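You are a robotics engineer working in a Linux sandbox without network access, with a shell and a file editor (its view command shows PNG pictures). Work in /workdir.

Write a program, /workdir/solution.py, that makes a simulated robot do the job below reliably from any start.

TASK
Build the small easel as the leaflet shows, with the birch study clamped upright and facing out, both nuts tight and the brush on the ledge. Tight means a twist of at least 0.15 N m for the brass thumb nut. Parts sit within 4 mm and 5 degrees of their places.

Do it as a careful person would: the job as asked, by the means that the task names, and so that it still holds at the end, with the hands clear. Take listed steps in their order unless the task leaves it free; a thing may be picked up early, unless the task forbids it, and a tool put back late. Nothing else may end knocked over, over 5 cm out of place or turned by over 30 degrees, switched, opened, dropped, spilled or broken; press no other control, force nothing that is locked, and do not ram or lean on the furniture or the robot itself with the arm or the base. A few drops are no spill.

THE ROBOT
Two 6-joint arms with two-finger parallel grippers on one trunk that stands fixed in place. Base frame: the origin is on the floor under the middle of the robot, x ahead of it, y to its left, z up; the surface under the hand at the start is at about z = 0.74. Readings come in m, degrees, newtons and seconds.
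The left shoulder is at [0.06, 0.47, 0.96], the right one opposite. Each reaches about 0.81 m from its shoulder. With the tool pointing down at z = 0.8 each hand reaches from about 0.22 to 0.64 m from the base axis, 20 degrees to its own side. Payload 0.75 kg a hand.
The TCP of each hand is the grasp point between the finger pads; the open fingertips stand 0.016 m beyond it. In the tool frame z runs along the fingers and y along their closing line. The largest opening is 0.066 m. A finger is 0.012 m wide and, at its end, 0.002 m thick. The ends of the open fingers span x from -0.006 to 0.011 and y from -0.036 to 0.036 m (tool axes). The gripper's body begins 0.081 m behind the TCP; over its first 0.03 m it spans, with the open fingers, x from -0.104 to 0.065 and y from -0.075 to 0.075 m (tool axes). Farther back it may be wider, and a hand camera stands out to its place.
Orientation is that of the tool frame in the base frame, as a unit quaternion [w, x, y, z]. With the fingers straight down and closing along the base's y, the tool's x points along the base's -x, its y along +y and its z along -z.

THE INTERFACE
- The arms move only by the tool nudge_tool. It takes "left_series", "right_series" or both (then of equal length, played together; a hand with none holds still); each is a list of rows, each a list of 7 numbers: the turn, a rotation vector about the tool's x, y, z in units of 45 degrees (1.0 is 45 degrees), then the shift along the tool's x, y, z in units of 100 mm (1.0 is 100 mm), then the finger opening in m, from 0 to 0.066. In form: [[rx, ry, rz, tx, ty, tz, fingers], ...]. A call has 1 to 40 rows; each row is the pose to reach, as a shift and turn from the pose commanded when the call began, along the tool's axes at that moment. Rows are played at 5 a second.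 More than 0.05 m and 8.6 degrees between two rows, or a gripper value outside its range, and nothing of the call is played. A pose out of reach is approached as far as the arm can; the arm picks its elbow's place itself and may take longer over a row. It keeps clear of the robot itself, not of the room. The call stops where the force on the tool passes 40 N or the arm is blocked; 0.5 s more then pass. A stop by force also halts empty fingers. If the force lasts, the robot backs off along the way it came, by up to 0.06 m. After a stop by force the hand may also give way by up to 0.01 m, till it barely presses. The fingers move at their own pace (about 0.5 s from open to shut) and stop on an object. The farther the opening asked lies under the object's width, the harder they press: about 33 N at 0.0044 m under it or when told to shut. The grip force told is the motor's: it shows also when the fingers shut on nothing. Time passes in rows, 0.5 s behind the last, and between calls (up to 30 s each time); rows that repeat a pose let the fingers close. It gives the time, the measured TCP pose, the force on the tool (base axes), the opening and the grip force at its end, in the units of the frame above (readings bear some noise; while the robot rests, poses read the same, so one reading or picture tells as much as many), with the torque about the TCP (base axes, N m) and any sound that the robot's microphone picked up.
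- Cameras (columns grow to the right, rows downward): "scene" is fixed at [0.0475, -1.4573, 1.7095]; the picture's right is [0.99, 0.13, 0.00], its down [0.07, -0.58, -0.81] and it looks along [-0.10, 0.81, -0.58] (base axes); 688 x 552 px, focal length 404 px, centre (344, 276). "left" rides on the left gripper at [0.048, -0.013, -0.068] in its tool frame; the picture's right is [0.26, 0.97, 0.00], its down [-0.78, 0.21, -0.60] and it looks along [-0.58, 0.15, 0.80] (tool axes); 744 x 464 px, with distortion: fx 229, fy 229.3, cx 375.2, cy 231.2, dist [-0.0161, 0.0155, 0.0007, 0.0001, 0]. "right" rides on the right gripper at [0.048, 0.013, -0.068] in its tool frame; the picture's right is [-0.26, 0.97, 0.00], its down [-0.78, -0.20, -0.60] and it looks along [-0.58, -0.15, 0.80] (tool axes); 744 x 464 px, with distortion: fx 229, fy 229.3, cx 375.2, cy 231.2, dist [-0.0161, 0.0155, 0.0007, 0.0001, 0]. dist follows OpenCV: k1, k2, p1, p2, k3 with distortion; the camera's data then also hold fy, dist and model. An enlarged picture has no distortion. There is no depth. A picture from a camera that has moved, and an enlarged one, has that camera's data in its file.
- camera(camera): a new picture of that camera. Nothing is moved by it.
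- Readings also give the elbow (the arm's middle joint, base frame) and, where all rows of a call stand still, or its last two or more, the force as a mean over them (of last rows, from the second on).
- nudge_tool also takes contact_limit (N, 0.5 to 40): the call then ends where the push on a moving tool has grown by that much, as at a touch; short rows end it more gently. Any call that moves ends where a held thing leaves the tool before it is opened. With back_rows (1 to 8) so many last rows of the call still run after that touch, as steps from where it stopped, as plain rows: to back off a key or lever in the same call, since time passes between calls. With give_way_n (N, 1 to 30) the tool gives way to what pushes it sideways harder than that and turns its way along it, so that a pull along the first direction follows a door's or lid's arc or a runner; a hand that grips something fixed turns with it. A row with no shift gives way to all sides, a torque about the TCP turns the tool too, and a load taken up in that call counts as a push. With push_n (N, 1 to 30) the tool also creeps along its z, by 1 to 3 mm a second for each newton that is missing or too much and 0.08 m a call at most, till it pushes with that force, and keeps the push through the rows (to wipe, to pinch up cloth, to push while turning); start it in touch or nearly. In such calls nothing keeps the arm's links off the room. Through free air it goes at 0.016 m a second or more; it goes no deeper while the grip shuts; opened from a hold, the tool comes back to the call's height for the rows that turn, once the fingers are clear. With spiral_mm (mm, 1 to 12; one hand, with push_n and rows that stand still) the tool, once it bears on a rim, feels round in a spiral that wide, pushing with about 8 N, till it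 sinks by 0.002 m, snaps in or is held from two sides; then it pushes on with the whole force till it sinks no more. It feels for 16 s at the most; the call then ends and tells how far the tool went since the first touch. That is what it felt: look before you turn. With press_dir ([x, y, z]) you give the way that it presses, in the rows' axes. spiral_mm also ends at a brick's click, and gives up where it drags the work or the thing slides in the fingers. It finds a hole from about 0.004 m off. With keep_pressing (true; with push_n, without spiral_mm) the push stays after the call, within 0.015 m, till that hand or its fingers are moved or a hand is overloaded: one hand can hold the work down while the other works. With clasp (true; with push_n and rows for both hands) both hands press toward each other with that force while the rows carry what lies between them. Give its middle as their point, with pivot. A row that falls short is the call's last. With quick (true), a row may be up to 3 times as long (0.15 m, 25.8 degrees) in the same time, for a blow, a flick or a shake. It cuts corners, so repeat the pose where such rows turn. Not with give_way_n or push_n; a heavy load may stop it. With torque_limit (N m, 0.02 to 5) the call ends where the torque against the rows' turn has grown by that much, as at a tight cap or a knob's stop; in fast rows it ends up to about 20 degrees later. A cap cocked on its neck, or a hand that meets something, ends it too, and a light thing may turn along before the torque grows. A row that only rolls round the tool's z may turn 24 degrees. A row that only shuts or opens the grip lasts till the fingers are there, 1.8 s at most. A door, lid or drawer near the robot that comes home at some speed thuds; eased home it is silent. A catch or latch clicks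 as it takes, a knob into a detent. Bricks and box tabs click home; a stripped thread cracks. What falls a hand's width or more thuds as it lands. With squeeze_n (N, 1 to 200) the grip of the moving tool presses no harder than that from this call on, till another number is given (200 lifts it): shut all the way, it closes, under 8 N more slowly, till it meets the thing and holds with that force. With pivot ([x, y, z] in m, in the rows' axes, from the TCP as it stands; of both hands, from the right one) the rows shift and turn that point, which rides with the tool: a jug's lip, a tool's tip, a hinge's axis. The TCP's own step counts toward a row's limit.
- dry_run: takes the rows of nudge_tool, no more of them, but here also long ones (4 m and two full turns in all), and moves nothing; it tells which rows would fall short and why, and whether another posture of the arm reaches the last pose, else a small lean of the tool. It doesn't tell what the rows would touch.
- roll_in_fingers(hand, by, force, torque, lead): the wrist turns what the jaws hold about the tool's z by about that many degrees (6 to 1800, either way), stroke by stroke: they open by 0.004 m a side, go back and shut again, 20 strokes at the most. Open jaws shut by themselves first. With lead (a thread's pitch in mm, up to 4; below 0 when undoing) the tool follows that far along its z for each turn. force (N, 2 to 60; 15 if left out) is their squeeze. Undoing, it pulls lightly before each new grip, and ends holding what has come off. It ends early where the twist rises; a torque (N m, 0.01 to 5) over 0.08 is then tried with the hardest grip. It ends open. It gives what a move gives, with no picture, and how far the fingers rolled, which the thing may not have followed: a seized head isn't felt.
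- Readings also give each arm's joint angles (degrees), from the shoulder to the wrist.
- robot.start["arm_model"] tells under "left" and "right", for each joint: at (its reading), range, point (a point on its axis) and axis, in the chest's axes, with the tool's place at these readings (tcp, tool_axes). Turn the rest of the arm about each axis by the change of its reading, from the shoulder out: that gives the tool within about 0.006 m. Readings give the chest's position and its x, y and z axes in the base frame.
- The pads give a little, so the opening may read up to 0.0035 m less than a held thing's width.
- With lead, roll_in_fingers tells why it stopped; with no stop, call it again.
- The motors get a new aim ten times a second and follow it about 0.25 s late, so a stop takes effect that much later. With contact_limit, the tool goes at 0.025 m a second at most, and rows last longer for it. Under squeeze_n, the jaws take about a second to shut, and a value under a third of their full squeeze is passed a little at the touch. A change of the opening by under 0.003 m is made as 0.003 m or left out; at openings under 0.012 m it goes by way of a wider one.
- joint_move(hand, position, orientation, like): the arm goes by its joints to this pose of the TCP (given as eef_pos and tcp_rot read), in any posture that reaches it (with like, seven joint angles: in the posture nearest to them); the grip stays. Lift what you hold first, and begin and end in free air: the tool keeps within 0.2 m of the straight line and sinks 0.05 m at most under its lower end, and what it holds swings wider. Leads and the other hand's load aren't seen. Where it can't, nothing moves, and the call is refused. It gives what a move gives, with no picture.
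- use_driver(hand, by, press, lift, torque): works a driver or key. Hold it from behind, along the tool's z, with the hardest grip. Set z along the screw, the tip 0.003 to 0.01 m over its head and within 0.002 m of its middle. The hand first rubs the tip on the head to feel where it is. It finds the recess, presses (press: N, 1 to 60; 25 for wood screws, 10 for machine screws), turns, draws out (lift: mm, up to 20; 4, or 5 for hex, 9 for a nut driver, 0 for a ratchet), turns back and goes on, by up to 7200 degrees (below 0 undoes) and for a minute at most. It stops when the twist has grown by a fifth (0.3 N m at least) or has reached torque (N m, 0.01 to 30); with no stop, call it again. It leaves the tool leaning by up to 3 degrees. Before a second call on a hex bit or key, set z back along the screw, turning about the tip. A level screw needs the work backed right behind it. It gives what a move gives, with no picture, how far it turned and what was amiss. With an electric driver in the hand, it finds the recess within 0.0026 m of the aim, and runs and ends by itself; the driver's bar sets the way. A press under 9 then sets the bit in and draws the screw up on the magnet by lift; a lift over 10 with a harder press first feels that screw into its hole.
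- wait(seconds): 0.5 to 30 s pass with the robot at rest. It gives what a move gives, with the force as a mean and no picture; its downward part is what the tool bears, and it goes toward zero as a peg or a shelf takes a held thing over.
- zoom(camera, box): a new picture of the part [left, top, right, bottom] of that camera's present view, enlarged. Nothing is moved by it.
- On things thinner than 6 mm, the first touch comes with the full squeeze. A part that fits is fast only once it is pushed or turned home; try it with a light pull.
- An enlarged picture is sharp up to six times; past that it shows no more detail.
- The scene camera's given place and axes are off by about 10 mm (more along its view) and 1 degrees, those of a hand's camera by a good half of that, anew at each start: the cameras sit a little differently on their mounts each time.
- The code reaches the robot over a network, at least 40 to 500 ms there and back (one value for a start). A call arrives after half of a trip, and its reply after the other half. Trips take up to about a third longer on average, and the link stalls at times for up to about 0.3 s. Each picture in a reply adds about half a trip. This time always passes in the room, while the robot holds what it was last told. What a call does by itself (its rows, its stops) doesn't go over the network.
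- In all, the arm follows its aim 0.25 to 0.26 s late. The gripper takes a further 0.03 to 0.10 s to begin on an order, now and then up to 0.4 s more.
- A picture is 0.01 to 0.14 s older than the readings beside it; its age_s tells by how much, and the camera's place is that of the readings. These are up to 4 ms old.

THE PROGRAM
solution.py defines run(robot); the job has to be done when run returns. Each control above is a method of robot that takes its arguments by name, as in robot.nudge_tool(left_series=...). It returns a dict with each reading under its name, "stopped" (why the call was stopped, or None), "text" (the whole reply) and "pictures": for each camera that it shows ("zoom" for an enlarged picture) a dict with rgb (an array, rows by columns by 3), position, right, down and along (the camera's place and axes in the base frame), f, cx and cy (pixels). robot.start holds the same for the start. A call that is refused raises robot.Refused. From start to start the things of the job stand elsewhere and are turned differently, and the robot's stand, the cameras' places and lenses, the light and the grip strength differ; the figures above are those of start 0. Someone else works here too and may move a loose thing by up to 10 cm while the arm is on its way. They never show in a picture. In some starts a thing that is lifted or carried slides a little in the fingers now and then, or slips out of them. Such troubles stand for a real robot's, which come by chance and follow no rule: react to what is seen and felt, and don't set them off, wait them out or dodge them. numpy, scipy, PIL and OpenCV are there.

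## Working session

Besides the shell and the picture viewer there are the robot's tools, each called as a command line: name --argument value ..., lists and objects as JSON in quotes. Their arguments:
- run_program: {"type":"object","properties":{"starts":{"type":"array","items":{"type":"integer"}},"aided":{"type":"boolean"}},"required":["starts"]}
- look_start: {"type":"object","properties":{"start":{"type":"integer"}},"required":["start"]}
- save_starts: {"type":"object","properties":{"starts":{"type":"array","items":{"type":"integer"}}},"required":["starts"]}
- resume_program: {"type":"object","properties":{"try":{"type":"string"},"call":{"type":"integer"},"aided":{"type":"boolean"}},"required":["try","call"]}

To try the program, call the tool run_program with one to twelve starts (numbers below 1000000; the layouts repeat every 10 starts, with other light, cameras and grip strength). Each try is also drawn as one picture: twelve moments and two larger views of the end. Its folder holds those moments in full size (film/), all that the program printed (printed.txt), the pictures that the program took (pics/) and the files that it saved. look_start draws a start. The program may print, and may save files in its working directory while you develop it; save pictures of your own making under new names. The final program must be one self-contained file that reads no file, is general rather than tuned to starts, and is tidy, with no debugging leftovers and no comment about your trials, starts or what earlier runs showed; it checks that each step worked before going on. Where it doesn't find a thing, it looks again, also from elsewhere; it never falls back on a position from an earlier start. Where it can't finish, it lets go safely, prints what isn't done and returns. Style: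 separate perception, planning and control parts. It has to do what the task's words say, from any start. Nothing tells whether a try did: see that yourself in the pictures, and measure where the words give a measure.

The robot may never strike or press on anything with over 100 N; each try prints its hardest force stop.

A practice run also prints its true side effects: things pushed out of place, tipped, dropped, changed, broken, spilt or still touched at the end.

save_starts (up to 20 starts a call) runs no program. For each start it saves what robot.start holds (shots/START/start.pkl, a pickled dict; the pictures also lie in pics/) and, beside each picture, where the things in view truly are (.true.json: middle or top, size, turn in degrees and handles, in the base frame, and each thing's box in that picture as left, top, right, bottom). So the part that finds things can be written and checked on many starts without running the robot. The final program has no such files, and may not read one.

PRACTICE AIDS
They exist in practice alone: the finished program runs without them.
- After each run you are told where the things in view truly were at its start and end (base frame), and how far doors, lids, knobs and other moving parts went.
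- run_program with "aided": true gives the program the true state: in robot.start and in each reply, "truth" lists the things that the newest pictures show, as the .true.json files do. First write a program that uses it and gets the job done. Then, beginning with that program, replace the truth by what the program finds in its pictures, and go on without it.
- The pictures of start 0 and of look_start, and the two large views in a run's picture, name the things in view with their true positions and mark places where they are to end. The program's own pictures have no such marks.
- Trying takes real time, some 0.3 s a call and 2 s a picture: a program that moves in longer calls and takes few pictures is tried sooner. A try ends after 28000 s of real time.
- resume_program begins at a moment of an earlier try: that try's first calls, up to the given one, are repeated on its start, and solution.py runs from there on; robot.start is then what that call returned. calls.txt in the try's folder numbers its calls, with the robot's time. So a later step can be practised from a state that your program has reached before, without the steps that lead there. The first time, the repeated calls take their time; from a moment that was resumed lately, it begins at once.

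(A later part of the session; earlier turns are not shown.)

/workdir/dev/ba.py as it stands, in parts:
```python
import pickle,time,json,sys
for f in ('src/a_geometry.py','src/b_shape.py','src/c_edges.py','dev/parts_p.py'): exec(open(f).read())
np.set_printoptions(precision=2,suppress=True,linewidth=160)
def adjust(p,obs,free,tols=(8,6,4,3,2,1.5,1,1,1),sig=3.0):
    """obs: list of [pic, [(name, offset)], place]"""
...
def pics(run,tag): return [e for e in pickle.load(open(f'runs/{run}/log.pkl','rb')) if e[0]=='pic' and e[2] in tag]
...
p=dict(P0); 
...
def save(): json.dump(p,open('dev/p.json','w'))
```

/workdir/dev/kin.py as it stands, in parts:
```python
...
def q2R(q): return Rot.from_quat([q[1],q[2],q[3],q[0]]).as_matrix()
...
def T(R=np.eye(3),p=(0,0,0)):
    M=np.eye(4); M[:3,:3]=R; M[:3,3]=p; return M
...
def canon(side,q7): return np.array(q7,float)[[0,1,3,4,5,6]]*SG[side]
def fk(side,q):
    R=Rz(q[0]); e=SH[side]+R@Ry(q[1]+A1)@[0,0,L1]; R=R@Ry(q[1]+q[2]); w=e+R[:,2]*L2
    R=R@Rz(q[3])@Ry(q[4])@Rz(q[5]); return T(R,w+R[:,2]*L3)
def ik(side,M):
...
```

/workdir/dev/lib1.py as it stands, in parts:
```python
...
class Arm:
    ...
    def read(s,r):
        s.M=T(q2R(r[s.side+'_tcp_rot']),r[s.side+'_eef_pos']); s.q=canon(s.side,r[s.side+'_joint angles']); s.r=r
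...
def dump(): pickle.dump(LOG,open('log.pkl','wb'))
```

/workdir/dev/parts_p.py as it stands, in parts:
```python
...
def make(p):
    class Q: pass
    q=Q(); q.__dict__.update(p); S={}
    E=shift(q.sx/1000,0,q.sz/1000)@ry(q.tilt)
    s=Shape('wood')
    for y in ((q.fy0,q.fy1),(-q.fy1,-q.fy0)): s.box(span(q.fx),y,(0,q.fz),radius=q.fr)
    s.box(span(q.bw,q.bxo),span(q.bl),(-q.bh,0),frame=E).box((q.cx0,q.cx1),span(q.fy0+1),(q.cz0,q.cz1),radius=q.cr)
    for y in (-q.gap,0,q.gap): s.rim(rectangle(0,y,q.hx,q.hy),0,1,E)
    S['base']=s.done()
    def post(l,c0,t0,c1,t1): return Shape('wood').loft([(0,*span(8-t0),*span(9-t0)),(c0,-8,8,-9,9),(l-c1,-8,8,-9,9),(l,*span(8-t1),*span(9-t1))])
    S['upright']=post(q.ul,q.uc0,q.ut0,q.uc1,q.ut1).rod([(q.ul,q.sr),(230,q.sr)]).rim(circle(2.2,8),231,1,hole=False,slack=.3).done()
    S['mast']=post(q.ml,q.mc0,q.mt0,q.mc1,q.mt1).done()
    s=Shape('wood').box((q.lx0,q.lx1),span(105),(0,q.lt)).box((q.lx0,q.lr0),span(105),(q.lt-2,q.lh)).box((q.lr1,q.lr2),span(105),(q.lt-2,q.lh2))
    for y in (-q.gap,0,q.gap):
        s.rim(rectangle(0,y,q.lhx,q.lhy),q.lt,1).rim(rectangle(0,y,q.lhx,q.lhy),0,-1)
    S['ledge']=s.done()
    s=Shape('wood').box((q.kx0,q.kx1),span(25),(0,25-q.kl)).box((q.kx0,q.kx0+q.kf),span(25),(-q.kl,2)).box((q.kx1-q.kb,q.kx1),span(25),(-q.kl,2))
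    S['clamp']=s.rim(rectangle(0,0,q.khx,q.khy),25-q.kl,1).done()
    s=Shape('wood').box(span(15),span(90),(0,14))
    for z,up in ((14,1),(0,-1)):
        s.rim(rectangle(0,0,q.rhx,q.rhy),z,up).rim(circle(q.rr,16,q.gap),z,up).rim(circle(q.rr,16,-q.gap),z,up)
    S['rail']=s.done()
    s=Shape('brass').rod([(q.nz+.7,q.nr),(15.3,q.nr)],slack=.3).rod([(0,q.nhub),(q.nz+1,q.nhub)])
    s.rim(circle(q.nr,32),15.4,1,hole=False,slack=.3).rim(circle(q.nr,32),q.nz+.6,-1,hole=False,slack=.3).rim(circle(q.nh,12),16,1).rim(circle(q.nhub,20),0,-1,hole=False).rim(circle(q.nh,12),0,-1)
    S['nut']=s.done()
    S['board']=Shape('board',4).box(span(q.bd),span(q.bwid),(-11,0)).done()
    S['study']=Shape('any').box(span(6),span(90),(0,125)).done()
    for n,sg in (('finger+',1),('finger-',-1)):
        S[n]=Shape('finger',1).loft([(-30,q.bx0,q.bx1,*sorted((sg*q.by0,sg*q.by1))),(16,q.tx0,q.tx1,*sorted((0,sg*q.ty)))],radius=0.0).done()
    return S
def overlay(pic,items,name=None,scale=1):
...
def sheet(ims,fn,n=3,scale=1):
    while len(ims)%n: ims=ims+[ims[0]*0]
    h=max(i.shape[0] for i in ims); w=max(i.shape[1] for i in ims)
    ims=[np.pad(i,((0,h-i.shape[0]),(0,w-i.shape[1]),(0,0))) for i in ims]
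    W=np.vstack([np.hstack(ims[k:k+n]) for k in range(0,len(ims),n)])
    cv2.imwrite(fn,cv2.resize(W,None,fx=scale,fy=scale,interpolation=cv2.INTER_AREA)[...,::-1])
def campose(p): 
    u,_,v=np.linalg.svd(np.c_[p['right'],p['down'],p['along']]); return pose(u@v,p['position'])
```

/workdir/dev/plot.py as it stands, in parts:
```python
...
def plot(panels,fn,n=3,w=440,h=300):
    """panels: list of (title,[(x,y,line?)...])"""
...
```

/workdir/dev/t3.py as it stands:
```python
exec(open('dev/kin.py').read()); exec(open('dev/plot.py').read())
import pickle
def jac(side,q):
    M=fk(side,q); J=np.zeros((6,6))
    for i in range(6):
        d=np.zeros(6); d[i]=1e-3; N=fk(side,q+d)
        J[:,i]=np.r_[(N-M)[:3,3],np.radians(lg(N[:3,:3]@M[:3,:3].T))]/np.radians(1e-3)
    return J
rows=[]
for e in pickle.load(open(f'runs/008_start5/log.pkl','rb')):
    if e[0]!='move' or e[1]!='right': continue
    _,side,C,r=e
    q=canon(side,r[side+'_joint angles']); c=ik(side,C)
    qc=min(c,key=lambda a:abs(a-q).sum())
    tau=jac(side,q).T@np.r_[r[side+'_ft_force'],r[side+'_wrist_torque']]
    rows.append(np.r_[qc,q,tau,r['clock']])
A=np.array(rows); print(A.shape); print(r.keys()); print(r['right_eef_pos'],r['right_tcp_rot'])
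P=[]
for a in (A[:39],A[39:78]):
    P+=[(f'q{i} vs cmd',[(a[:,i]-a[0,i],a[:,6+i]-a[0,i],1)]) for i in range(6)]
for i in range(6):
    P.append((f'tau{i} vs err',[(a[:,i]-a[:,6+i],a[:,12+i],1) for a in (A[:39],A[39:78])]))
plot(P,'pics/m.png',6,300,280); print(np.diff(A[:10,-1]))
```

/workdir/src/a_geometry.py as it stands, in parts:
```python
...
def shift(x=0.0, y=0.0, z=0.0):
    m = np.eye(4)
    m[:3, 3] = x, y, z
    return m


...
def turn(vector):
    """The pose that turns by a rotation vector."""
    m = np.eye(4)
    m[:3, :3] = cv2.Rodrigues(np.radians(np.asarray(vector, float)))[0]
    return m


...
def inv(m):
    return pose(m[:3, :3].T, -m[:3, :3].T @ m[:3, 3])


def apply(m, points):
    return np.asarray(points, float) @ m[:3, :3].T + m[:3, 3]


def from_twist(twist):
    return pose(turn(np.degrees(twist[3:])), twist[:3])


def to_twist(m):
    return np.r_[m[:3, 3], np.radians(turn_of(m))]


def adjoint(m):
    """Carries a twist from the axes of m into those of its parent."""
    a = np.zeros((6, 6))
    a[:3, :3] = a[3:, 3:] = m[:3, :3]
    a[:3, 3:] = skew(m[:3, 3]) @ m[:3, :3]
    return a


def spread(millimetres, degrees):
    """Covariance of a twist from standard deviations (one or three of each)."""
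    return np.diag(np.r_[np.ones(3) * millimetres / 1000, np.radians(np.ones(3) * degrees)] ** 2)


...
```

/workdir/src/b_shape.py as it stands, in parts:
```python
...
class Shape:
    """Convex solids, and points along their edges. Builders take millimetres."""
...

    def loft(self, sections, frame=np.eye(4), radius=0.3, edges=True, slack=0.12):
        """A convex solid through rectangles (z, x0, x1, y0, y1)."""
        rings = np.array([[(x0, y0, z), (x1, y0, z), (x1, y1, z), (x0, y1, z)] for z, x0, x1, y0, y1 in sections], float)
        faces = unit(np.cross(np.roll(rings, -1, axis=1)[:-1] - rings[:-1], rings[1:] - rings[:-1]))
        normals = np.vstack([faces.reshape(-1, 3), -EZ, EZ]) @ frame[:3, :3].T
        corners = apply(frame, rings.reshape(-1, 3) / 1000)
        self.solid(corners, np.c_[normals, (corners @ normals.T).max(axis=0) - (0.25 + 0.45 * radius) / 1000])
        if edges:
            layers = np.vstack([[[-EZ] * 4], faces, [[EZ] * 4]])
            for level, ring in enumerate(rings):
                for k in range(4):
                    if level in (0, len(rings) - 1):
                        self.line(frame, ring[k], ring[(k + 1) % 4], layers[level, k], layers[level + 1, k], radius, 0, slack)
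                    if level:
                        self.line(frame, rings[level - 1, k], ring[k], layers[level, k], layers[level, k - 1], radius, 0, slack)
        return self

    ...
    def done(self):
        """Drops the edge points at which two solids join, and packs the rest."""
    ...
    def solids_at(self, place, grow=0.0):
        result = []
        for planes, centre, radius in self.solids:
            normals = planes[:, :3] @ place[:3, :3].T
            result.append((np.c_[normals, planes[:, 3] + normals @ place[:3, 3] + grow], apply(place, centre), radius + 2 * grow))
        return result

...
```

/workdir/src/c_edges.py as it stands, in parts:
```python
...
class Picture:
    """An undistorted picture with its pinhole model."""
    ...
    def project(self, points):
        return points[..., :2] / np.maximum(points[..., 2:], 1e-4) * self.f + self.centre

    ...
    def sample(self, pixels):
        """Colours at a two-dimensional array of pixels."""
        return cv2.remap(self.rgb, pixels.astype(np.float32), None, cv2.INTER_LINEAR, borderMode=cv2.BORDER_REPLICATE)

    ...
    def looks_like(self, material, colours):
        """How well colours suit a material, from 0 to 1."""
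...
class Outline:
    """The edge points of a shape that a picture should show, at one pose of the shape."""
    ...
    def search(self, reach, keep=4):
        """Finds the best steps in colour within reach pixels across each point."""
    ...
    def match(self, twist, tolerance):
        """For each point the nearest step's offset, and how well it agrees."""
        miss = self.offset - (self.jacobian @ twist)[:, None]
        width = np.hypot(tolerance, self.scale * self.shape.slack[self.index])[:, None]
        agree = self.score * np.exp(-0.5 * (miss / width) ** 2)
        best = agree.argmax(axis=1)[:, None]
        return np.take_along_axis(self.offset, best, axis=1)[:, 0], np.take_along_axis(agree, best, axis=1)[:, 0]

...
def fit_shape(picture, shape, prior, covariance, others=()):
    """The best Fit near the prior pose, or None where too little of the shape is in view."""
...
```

View /workdir/pics/m.png

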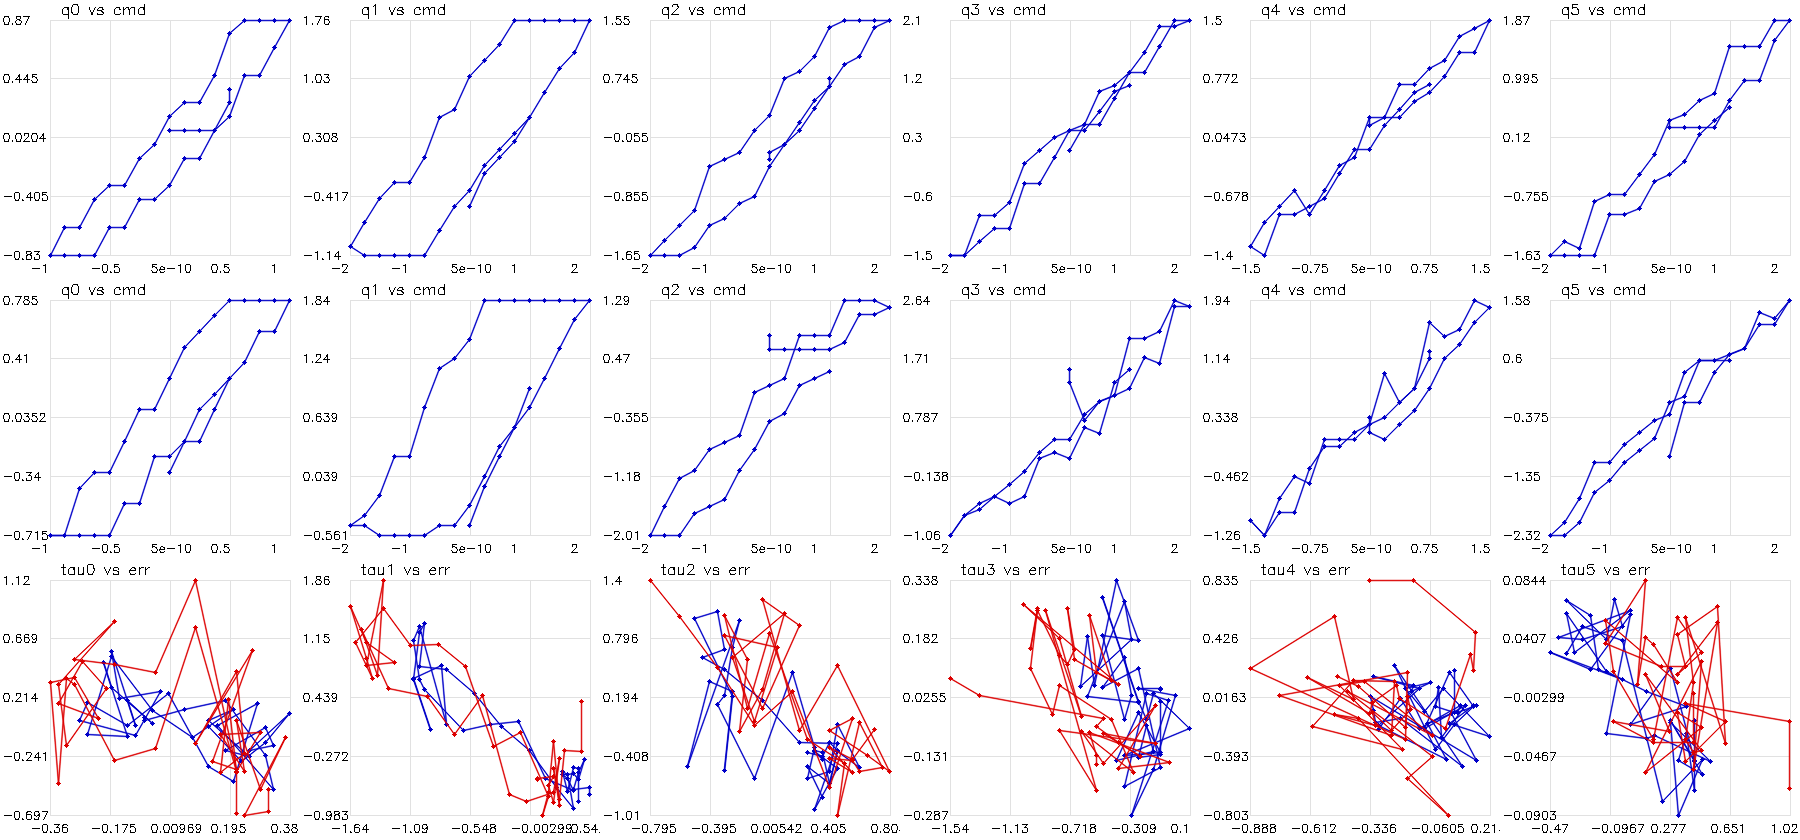

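View /workdir/runs/008_start5/film.png

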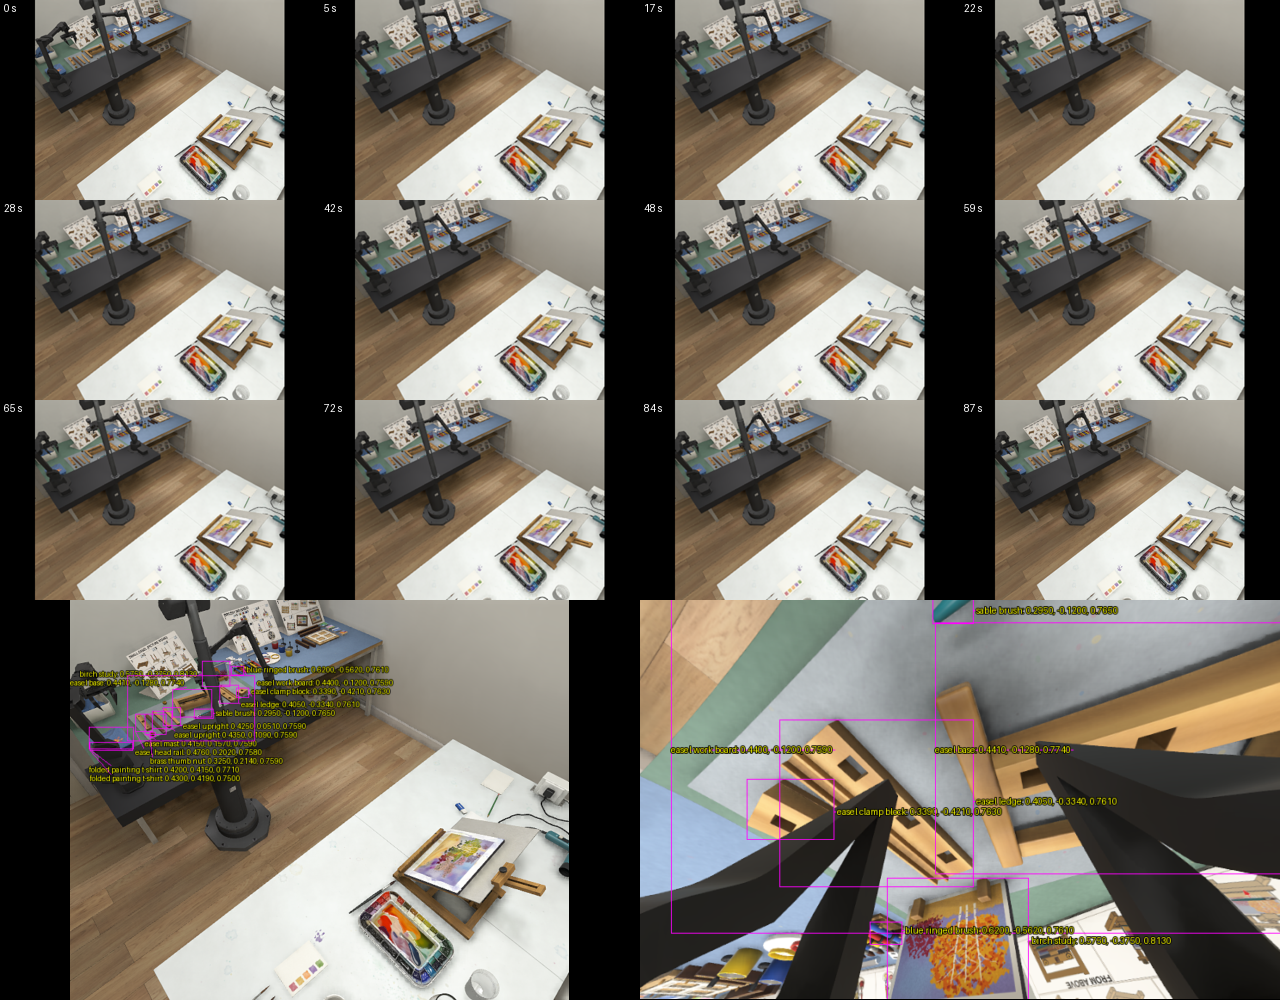

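```bash
cd /workdir && cat > dev/t4.py <<'EOF'
exec(open('dev/t3.py').read().split('rows=[]')[0])
L=[e for e in pickle.load(open(f'runs/008_start5/log.pkl','rb')) if e[0]=='move' and e[1]=='right']
for _,side,C,r in L[:39]:
    q=canon(side,r[side+'_joint angles']); qc=min(ik(side,C),key=lambda a:abs(a-q).sum())
    M=T(q2R(r['right_tcp_rot']),r['right_eef_pos'])
    print((qc-min(ik(side,L[0][2]),key=lambda a:abs(a-q).sum())).round(2),q,((M-C)[:3,3]*1000).round(1),((M-fk(side,q))[:3,3]*1000).round(1))
print(L[3][3]['text'])
EOF
python3 dev/t4.py
```

```text
[0. 0. 0. 0. 0. 0.] [31.5 12.8 87.5  0.1 79.1 31.8] [-0.8  0.8  5.9] [-0.6 -0.1  0.1]
[0. 0. 0. 0. 0. 0.] [31.5 12.8 87.6  0.1 79.  31.7] [-0.7  0.9  5.3] [-0.5  0.  -0. ]
[0.12 0.25 0.25 0.25 0.19 0.25] [31.5 13.2 87.7  0.5 79.1 31.7] [0.5 1.4 5.2] [-0.4  0.3  0.2]
[0.25 0.5  0.5  0.5  0.37 0.5 ] [31.5 13.4 88.   0.5 79.1 31.7] [ 1.7 -0.2  5.1] [-0.5 -0.   0.1]
[0.37 0.75 0.75 0.75 0.56 0.75] [31.5 13.6 88.3  0.9 79.3 31.7] [ 1.9 -0.5  5. ] [-0.3  0.1 -0.1]
[0.5  1.   1.   1.   0.75 1.  ] [31.6 13.9 88.5  1.3 79.4 32.1] [ 2.3 -0.7  5.2] [-0.3 -0.6  0.3]
[0.62 1.25 1.25 1.25 0.94 1.25] [31.9 14.2 88.8  1.3 79.6 32.4] [ 1.8 -0.1  4.8] [-0.3 -0.3  0.5]
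[0.75 1.5  1.5  1.5  1.12 1.5 ] [31.9 14.5 88.9  1.7 79.9 32.4] [ 2.6 -0.   4.9] [-0.  -0.1  0.2]
[0.88 1.75 1.75 1.75 1.31 1.75] [32.1 14.7 89.3  2.1 79.9 33. ] [2.  0.7 4.7] [-0.  -0.3  0.4]
[1.  2.  2.  2.  1.5 2. ] [32.3 15.1 89.4  2.1 80.3 33.3] [2.2 0.6 4.2] [ 0.  -0.1  0.3]
[0.88 1.75 1.75 1.75 1.31 1.75] [32.3 15.1 89.4  2.  80.2 33.3] [-0.1  1.2  1. ] [-0.2  0.1  0. ]
[0.75 1.5  1.5  1.5  1.12 1.5 ] [32.3 15.1 89.4  2.  80.1 32.9] [-2.2  1.5 -1.8] [-0.1 -0.3  0.1]
[0.62 1.25 1.25 1.25 0.94 1.25] [32.3 15.1 89.4  1.6 79.8 32.9] [-3.2  1.5 -4.6] [-0.2 -0.2  0.5]
[0.5  1.   1.   1.   0.75 1.  ] [32.2 15.1 89.3  1.3 79.7 32.9] [-3.7  1.  -7.2] [ 0.  -0.1  0.4]
[0.37 0.75 0.75 0.75 0.56 0.75] [31.9 15.1 88.9  1.1 79.5 32.2] [-3.1  0.6 -8.6] [-0.6 -0.1  0.2]
[0.25 0.5  0.5  0.5  0.37 0.5 ] [31.7 14.8 88.7  1.  79.5 32.1] [-3.5  0.5 -8.4] [-0.4  0.2  0.2]
[0.12 0.25 0.25 0.25 0.19 0.25] [31.7 14.6 88.6  0.5 79.1 31.9] [-3.5  0.1 -9.2] [-0.4 -0.3  0.6]
[0. 0. 0. 0. 0. 0.] [31.6 14.4 88.1  0.4 79.1 31.8] [-3.4  1.1 -9. ] [-0.4 -0.2 -0. ]
[-0.12 -0.25 -0.25 -0.25 -0.19 -0.25] [31.4 14.  87.9  0.3 78.6 31.3] [-2.4  1.5 -8. ] [-0.2 -0.2  0.2]
[-0.25 -0.5  -0.5  -0.5  -0.37 -0.5 ] [31.3 13.9 87.6  0.1 78.5 31. ] [-3.   1.6 -9.3] [-0.7 -0.4 -0.2]
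[-0.38 -0.75 -0.75 -0.75 -0.56 -0.75] [31.1 13.4 87.5 -0.1 78.2 30.7] [-3.1  1.5 -8.5] [-0.7 -0.1 -0.4]
[-0.5  -1.   -1.   -1.   -0.75 -1.  ] [31.1 13.1 87.4 -0.7 77.9 30.7] [-2.8  0.9 -8.4] [-0.4 -0.3  0.2]
[-0.62 -1.25 -1.25 -1.25 -0.94 -1.25] [31.  13.1 86.8 -0.9 78.2 30.6] [-3.2  1.2 -8.3] [-0.6 -0.3  0.4]
[-0.75 -1.5  -1.5  -1.5  -1.13 -1.5 ] [30.8 12.9 86.6 -0.9 78.  29.9] [-3.   1.4 -8.9] [-0.2 -0.4  0.5]
[-0.87 -1.75 -1.75 -1.75 -1.31 -1.75] [30.8 12.6 86.4 -1.5 77.8 30. ] [-3.1  1.2 -9.1] [-0.3 -0.2  0.2]
[-1.  -2.  -2.  -2.  -1.5 -2. ] [30.6 12.3 86.2 -1.5 77.5 29.8] [-3.   1.5 -9. ] [-0.3 -0.3  0.3]
[-0.87 -1.75 -1.75 -1.75 -1.31 -1.75] [30.6 12.2 86.2 -1.5 77.4 29.8] [-0.4  0.7 -4.7] [-0.1 -0.5  0.4]
[-0.75 -1.5  -1.5  -1.5  -1.13 -1.5 ] [30.6 12.2 86.2 -1.3 77.9 29.8] [-0.2 -0.3 -1.5] [-0.3 -0.5  0.4]
[-0.62 -1.25 -1.25 -1.25 -0.94 -1.25] [30.6 12.2 86.3 -1.1 77.9 29.8] [ 1.5 -0.7  1.4] [-0.  -0.4  0.6]
[-0.5  -1.   -1.   -1.   -0.75 -1.  ] [30.8 12.2 86.6 -1.1 78.  30.4] [ 1.4 -0.8  2.6] [-0.3 -0.3  0.2]
[-0.38 -0.75 -0.75 -0.75 -0.56 -0.75] [30.8 12.2 86.7 -0.4 78.1 30.4] [1.8 0.3 4.7] [-0.3 -0.1 -0.4]
[-0.25 -0.5  -0.5  -0.5  -0.37 -0.5 ] [31.  12.5 86.9 -0.4 78.4 30.5] [ 1.9 -0.2  5. ] [-0.2 -0.3  0. ]
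[-0.12 -0.25 -0.25 -0.25 -0.19 -0.25] [31.  12.8 87.   0.  78.7 30.9] [ 2.3 -0.4  5.6] [-0.3 -0.3  0.2]
[0. 0. 0. 0. 0. 0.] [31.1 13.  87.4  0.4 78.7 31. ] [ 2.3 -0.4  5. ] [-0.2 -0.7  0.1]
[0.12 0.25 0.25 0.25 0.19 0.25] [31.3 13.3 87.7  0.4 79.  31.2] [ 1.9 -0.4  4.7] [-0.3 -0.2  0.5]
[0.25 0.5  0.5  0.5  0.37 0.5 ] [31.3 13.5 87.9  0.7 79.2 31.6] [ 2.1 -0.9  5.1] [-0.6 -0.1  0.3]
[0.37 0.75 0.75 0.75 0.56 0.75] [31.5 13.7 88.2  1.  79.4 31.8] [ 2.1 -0.5  4.8] [-0.  -0.2 -0.1]
[0.5  1.   1.   1.   0.75 1.  ] [31.7 13.9 88.5  1.1 79.5 32. ] [ 1.8 -0.3  5.3] [-0.4 -0.1  0.4]
[0.5  1.   1.   1.   0.75 1.  ] [31.8 13.9 88.6  1.1 79.5 32. ] [ 1.2 -0.4  4.3] [-0.3 -0.5 -0.1]
clock: 5.3
left_eef_pos: [0.299, 0.3484, 1.0302]
left_tcp_rot: [-0.001, 0.001, 1.0, -0.003]
left_ft_force: [1.3, -1.3, 0.5]
left_wrist_torque: [0.03, -0.06, 0.05]
left_width: 0.066
left_finger_force: 0.0
left_joint angles: [26.7, -16.9, 0.0, 113.5, 0.3, 83.4, 26.6]
left_elbow: [0.033, 0.4839, 1.264]
right_eef_pos: [0.4169, -0.249, 0.9789]
right_tcp_rot: [-0.005, 0.003, 1.0, 0.002]
right_ft_force: [0.0, 0.3, 1.1]
right_wrist_torque: [0.0, -0.01, 0.08]
right_width: 0.066
right_finger_force: 0.0
right_joint angles: [31.5, 13.4, 0.0, 88.0, 0.5, 79.1, 31.7]
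right_elbow: [0.1679, -0.4028, 1.238]
right joints allow a turn about the tool's z of: [140.0, -200.0]
chest position: [0.0, -0.0001, 0.9597]
chest axes: [[1.0, 0.0, 0.0], [0.0, 1.0, 0.0], [0.0, 0.0, 1.0]]
```

```bash
cd /workdir
cat dev/e3.py; cat > dev/t5.py <<'EOF'
exec(open('dev/ba.py').read())
E=pics('007_start5',['fing'])
print([(e[1],e[6],'dist' in e[3],e[3]['f']) for e in E])
sheet([overlay(Picture(e[3]),[]) for e in E[:12]],'pics/m.png',4,.6)
EOF
python3 dev/t5.py
```

```text
def run(robot):
    R=Arm(robot,'right'); L=Arm(robot,'left')
    home={a.side:a.q.copy() for a in (R,L)}
    R.joint(R.near(T(Ry(-30)@DOWN,[.45,-.15,1.12])))
    L.joint(L.near(T(Ry(-30)@DOWN,[.45,.15,1.12])))
    for w in (.066,.045,.025,.012,0):
        for A in (R,L):
            A.line(A.C,w=w,hold=4); A.shot(None,tag='fing'); print(A.side,w,A.r[A.side+'_width'],A.r[A.side+'_finger_force'])
    R.line(R.C,w=.066,hold=4); L.line(L.C,w=.03,hold=4)
    L.joint(L.near(T(DOWN,[.35,.12,1.0]))); L.report()
    q=R.view_pose([.35,.12,1.05],.27,-90,0,zmin=.9,prefer=home['right'],pix=(375,110)); R.joint(q)
    for a in (0,45,90,135,180,-0,-45,-90):
        q=L.near(T(DOWN,[.35,.12,1.0]),home['left']); q[5]+=a
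        if abs(q[5])>172: continue
        L.joint(q); L.report(str(a)); R.shot([.35,.12,1.06],.2,tag='grip'); LOG.append(('other',L.M.copy(),L.r['left_width']))
    dump()
[('right', 0.066, True, 229.0), ('left', 0.066, True, 229.0), ('right', 0.0451, True, 229.0), ('left', 0.0451, True, 229.0), ('right', 0.025, True, 229.0), ('left', 0.025, True, 229.0), ('right', 0.0121, True, 229.0), ('left', 0.0121, True, 229.0), ('right', 0.0, True, 229.0), ('left', 0.0, True, 229.0)]
```

View /workdir/pics/m.png

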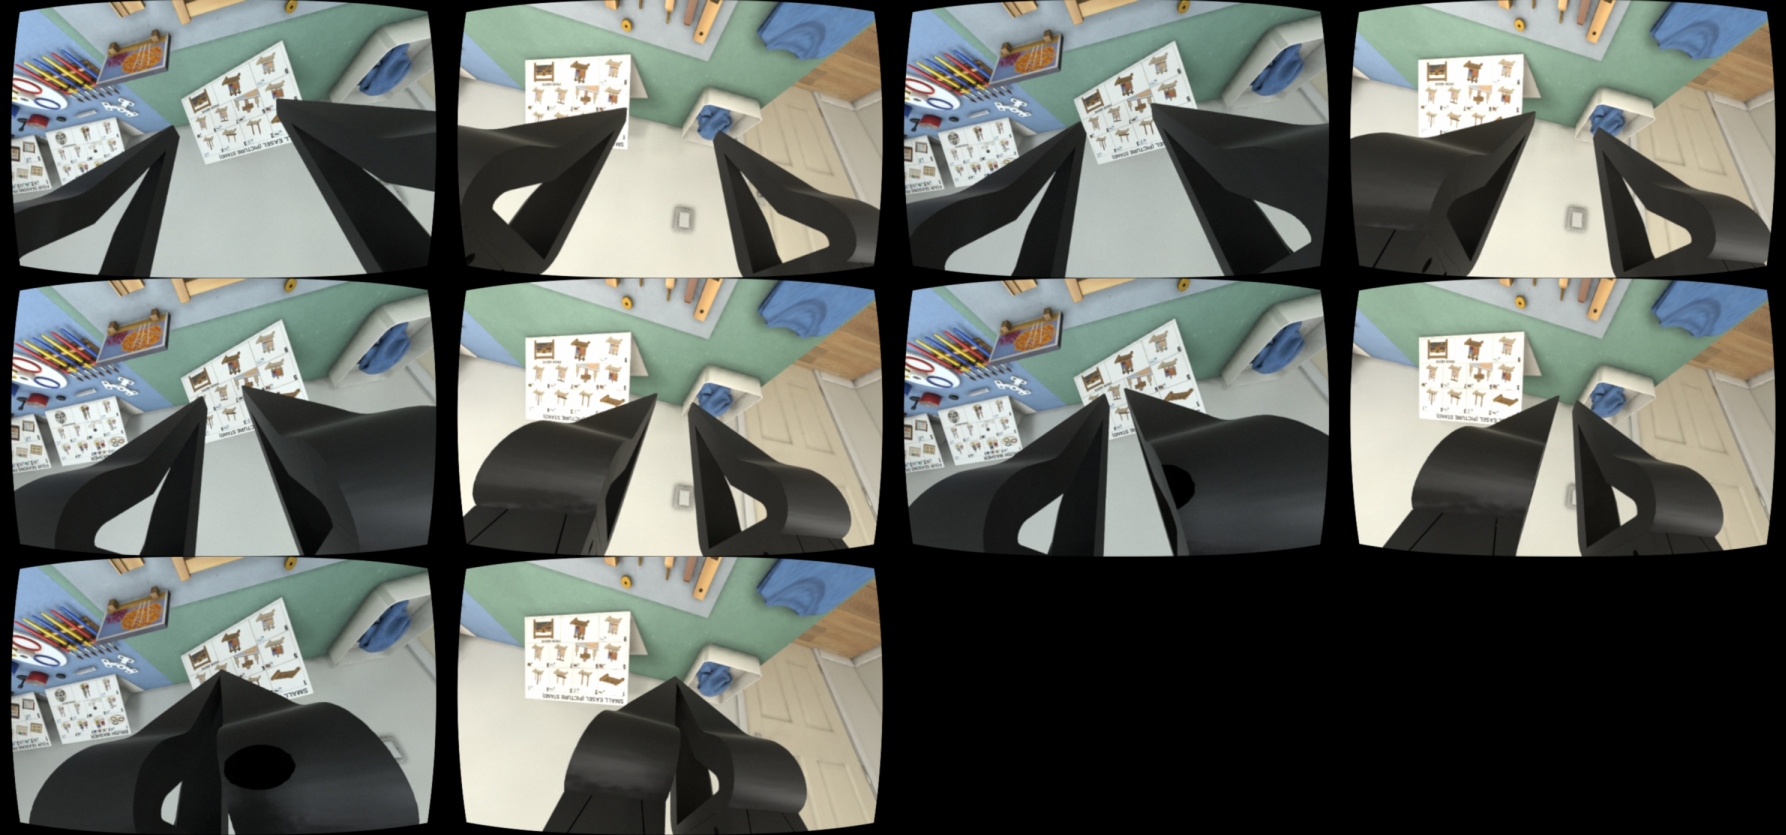

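```bash
cd /workdir && cat > dev/t5.py <<'EOF'
exec(open('dev/ba.py').read())
E=pics('007_start5',['grip'])
sheet([(255*(overlay(Picture(e[3]),[])/255)**.6).astype(np.uint8) for e in E[:6]],'pics/m.png',3,.85)
EOF
python3 dev/t5.py
```

```text
(no output)
```

View /workdir/pics/m.png

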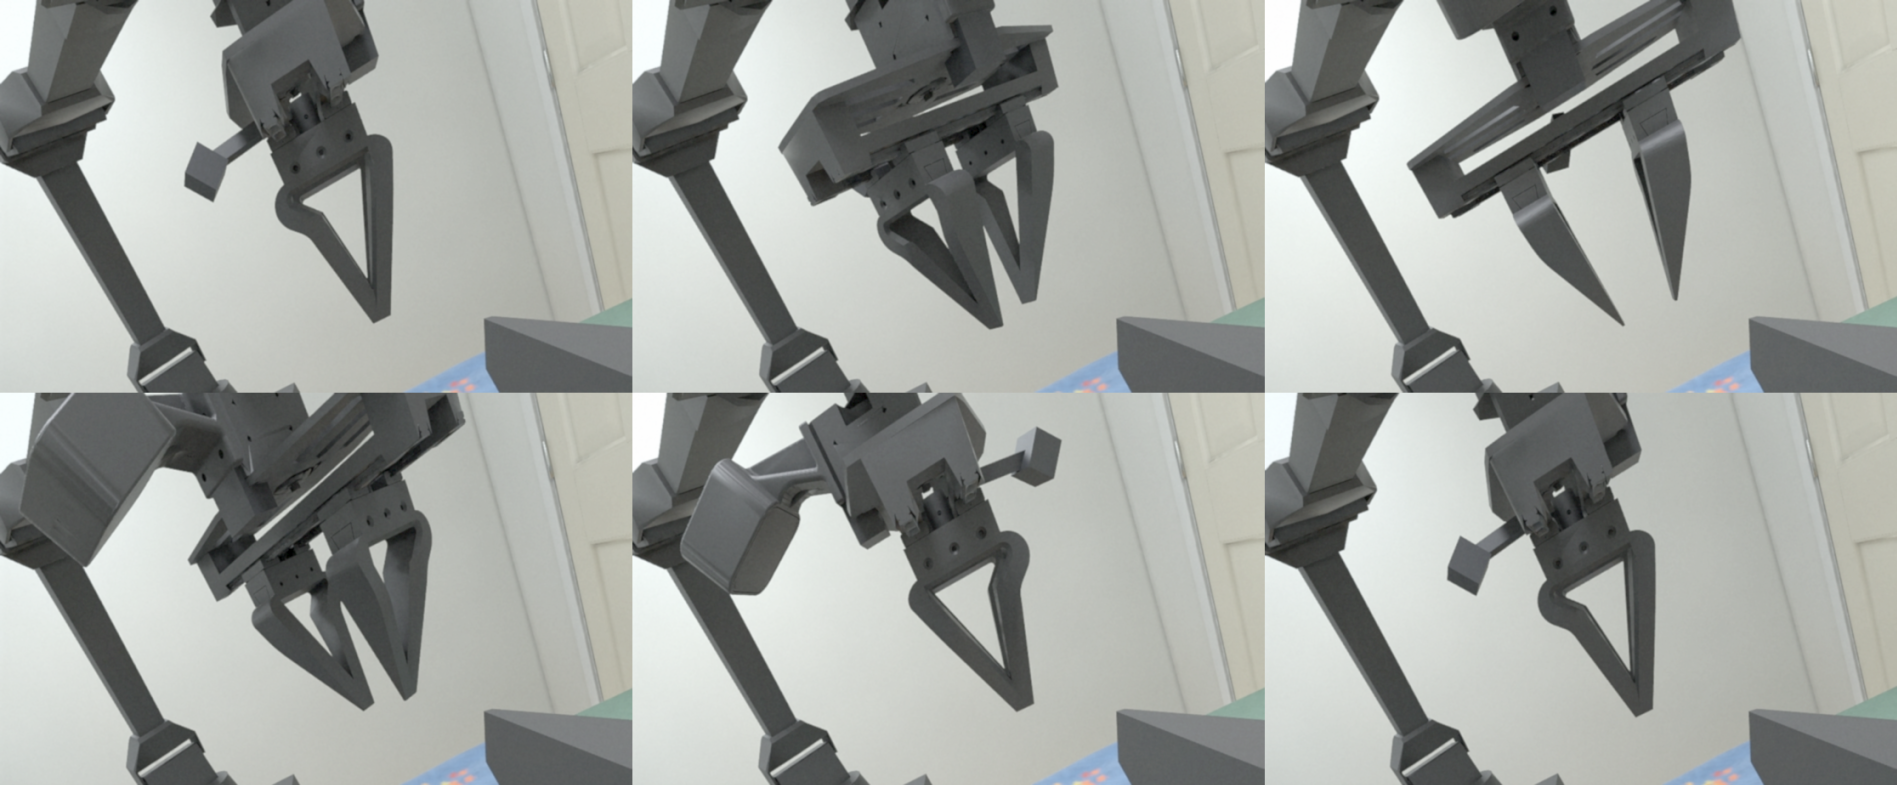

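```bash
cd /workdir && python3 - <<'EOF'
import re
s=open('src/b_shape.py').read()
s=s.replace("def loft(self, sections, frame=np.eye(4), radius=0.3, edges=True, slack=0.12):","def loft(self, sections, frame=np.eye(4), radius=0.3, edges=True, slack=0.12, ends=(True, True)):")
s=s.replace("if level in (0, len(rings) - 1):","if (level == 0 and ends[0]) or (level == len(rings) - 1 and ends[1]):")
open('src/b_shape.py','w').write(s)
s=open('dev/parts_p.py').read()
s=s.replace("S[n]=Shape('finger',1).loft([(-30,","S[n]=Shape('finger',1).loft([(-22,").replace("sg*q.ty)))],radius=0.0)","sg*q.ty)))],radius=0.0,ends=(False,True))").replace("*sorted((0,sg*q.ty))","*sorted((sg*q.ty0,sg*q.ty))").replace("bd=175,","ty0=0,bd=175,")
open('dev/parts_p.py','w').write(s)
EOF
cat > dev/t5.py <<'EOF'
exec(open('dev/ba.py').read())
L=pickle.load(open('runs/007_start5/log.pkl','rb'))
G=[(L[i],L[i+1]) for i in range(len(L)-1) if L[i][0]=='pic' and L[i][2]=='grip']
p.update(tx0=-1,tx1=8.5,ty=1,ty0=0,bx0=-20,bx1=15.5,by0=2,by1=14)
def jaws(w):
    q=type('Q',(),p); s=Shape('finger',1)
    for sg in (1,-1): s.loft([(-22,q.bx0,q.bx1,*sorted((sg*(q.by0+w/2),sg*(q.by1+w/2)))),(16,q.tx0,q.tx1,*sorted((sg*(q.ty0+w/2),sg*(q.ty+w/2))))],radius=0,ends=(False,True))
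    return s.done()
ims=[]; fits=[]
for e,o in G:
    pic=Picture(e[3],(.05,0)); X=inv(campose(e[3]))@o[1]; A=adjoint(inv(X))
    f=fit_shape(pic,jaws(o[2]*1000),X,spread(9,3)); print(f.quality,f.count,(to_twist(f.place@inv(o[1])@campose(e[3]))*[1e3,1e3,1e3,57.3,57.3,57.3]),to_twist(inv(X)@f.place)*[1e3,1e3,1e3,57.3,57.3,57.3])
    ims.append(overlay(pic,[(f.outline,f.agree)])); fits.append((pic,f,o))
sheet(ims,'pics/m.png',4,.6)
EOF
python3 dev/t5.py
```

```text
0.9170485800248251 64 [  0.11 -30.08  -7.34  -5.27   0.79   0.97] [-6.91  1.75 -2.    5.15  0.44 -1.65]
0.6684658547145949 87 [-25.74   0.79  -7.75   1.57   4.88   4.56] [-12.75  -2.75  -6.14   2.58  -0.01   6.36]
0.9406563625643265 40 [27.9  22.76  6.68  5.85 -4.57 -0.21] [-0.3   8.16  0.01  1.87  7.16 -0.68]
0.6374032875039948 89 [ 21.41 -15.36 -17.11  -2.28  -4.38   2.65] [-0.15 12.84 -5.53  2.65 -3.53 -3.44]
0.9161655399325007 66 [  3.71 -33.08  -8.64  -5.22  -1.29   6.84] [ 8.39 -1.34 -1.64 -5.49 -6.7  -0.8 ]
0.9277966289106725 64 [  2.62 -30.65  -8.44  -5.51   0.32   0.36] [-6.55  1.14 -2.26  5.01  0.12 -2.35]
0.6605050231675995 97 [  7.56  -9.77 -24.57  -1.64  -2.24   3.85] [  7.49 -18.63  -7.66  -2.17   4.11  -0.98]
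0.5423241253085376 40 [27.59 25.65  7.82  6.35 -4.2  -0.5 ] [ 0.56 -8.66  1.02 -1.58 -7.46 -0.24]
```

View /workdir/pics/m.png

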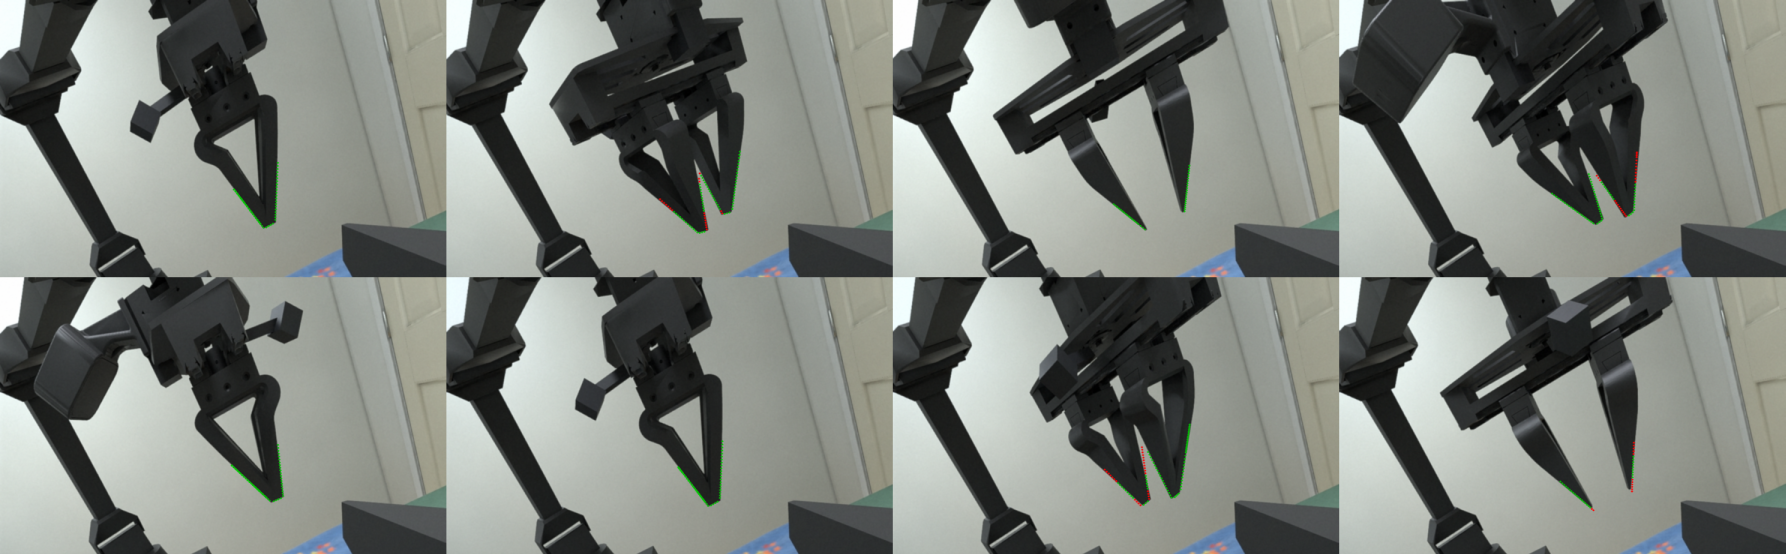

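```bash
cd /workdir && cat > dev/t5.py <<'EOF'
exec(open('dev/ba.py').read())
import glob
L=pickle.load(open('runs/007_start5/log.pkl','rb'))
G=[(L[i],L[i+1]) for i in range(len(L)-1) if L[i][0]=='pic' and L[i][2]=='grip']
p.update(tx0=-1,tx1=8.5,ty=1,ty0=0,bx0=-20,bx1=15.5,by0=2,by1=14)
M0=G[0][1][1]; parts=[]
for e,o in G:
    pic=Picture(e[3],(.05,0))
    for n,sg in (('finger+',1),('finger-',-1)): parts.append((n,inv(M0)@o[1]@shift(0,sg*o[2]/2,0),pic))
X=inv(campose(G[0][0][3]))@M0
# coarse search
S=make(p); best=None
def sc(X):
    v=0
    for n,off,pic in parts:
        u=pic.project(apply(X@off,np.array([[x,y*(1 if n=='finger+' else -1),z] for x,y,z in ((3.5,.7,14),(3,1.5,10),(-3,3,3),(8,3,3),(-12,6,-12),(12,6,-12))])/1000))
        u2=pic.project(apply(X@off,np.array([[x,y*(1 if n=='finger+' else -1),z] for x,y,z in ((3.5,.7,18),(3.5,0,20))])/1000))
        v+=pic.looks_like('finger',pic.sample(u[None])).sum()-2*pic.looks_like('finger',pic.sample(u2[None])).sum()
    return v
rng=np.random.default_rng(0); b=sc(X)
for it in range(4000):
    Y=X@from_twist(rng.normal(size=6)*np.r_[[.004]*3,[.015]*3]*rng.uniform(.1,1.5)); s=sc(Y)
    if s>=b: X,b=Y,s
print(b,to_twist(inv(inv(campose(G[0][0][3]))@M0)@X)*[1e3,1e3,1e3,57.3,57.3,57.3])
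obs=[[parts[0][2],parts,X]]
adjust(p,obs,[],tols=(8,6,4))
free='tx0 tx1 ty ty0 bx0 bx1 by0 by1'.split()
adjust(p,obs,free,tols=(4,3,2,1.5,1,1,1))
S=make(p); ims=[]
for k in range(0,len(parts),2):
    it=[]
    for j in (k,k+1):
        n,off,pic=parts[j]; n2,off2,_=parts[j^1]
        ol=Outline(pic,S[n],obs[0][2]@off,S[n2].solids_at(obs[0][2]@off2)).search(5); it.append((ol,ol.match(np.zeros(6),1)[1]))
    ims.append(overlay(pic,it)[150:420,220:520])
sheet(ims,'pics/m.png',4,1.3); save()
pickle.dump((obs[0][2],M0),open('dev/grip.pkl','wb'))
EOF
python3 dev/t5.py
```

```text
83.92553810816025 [-8.01 -6.78 -6.51  0.74  2.99  0.11]Traceback (most recent call last):
  File "/workdir/dev/t5.py", line 26, in <module>
    adjust(p,obs,[],tols=(8,6,4))
    ~~~~~~^^^^^^^^^^^^^^^^^^^^^^^
  File "<string>", line 19, in adjust
  File "<string>", line 110, in search
  File "<string>", line 110, in <genexpr>
  File "<string>", line 34, in sample
cv2.error: OpenCV(4.12.0) /io/opencv/modules/imgproc/src/imgwarp.cpp:1703: error: (-215:Assertion failed) !_map1.empty() in function 'remap'
```

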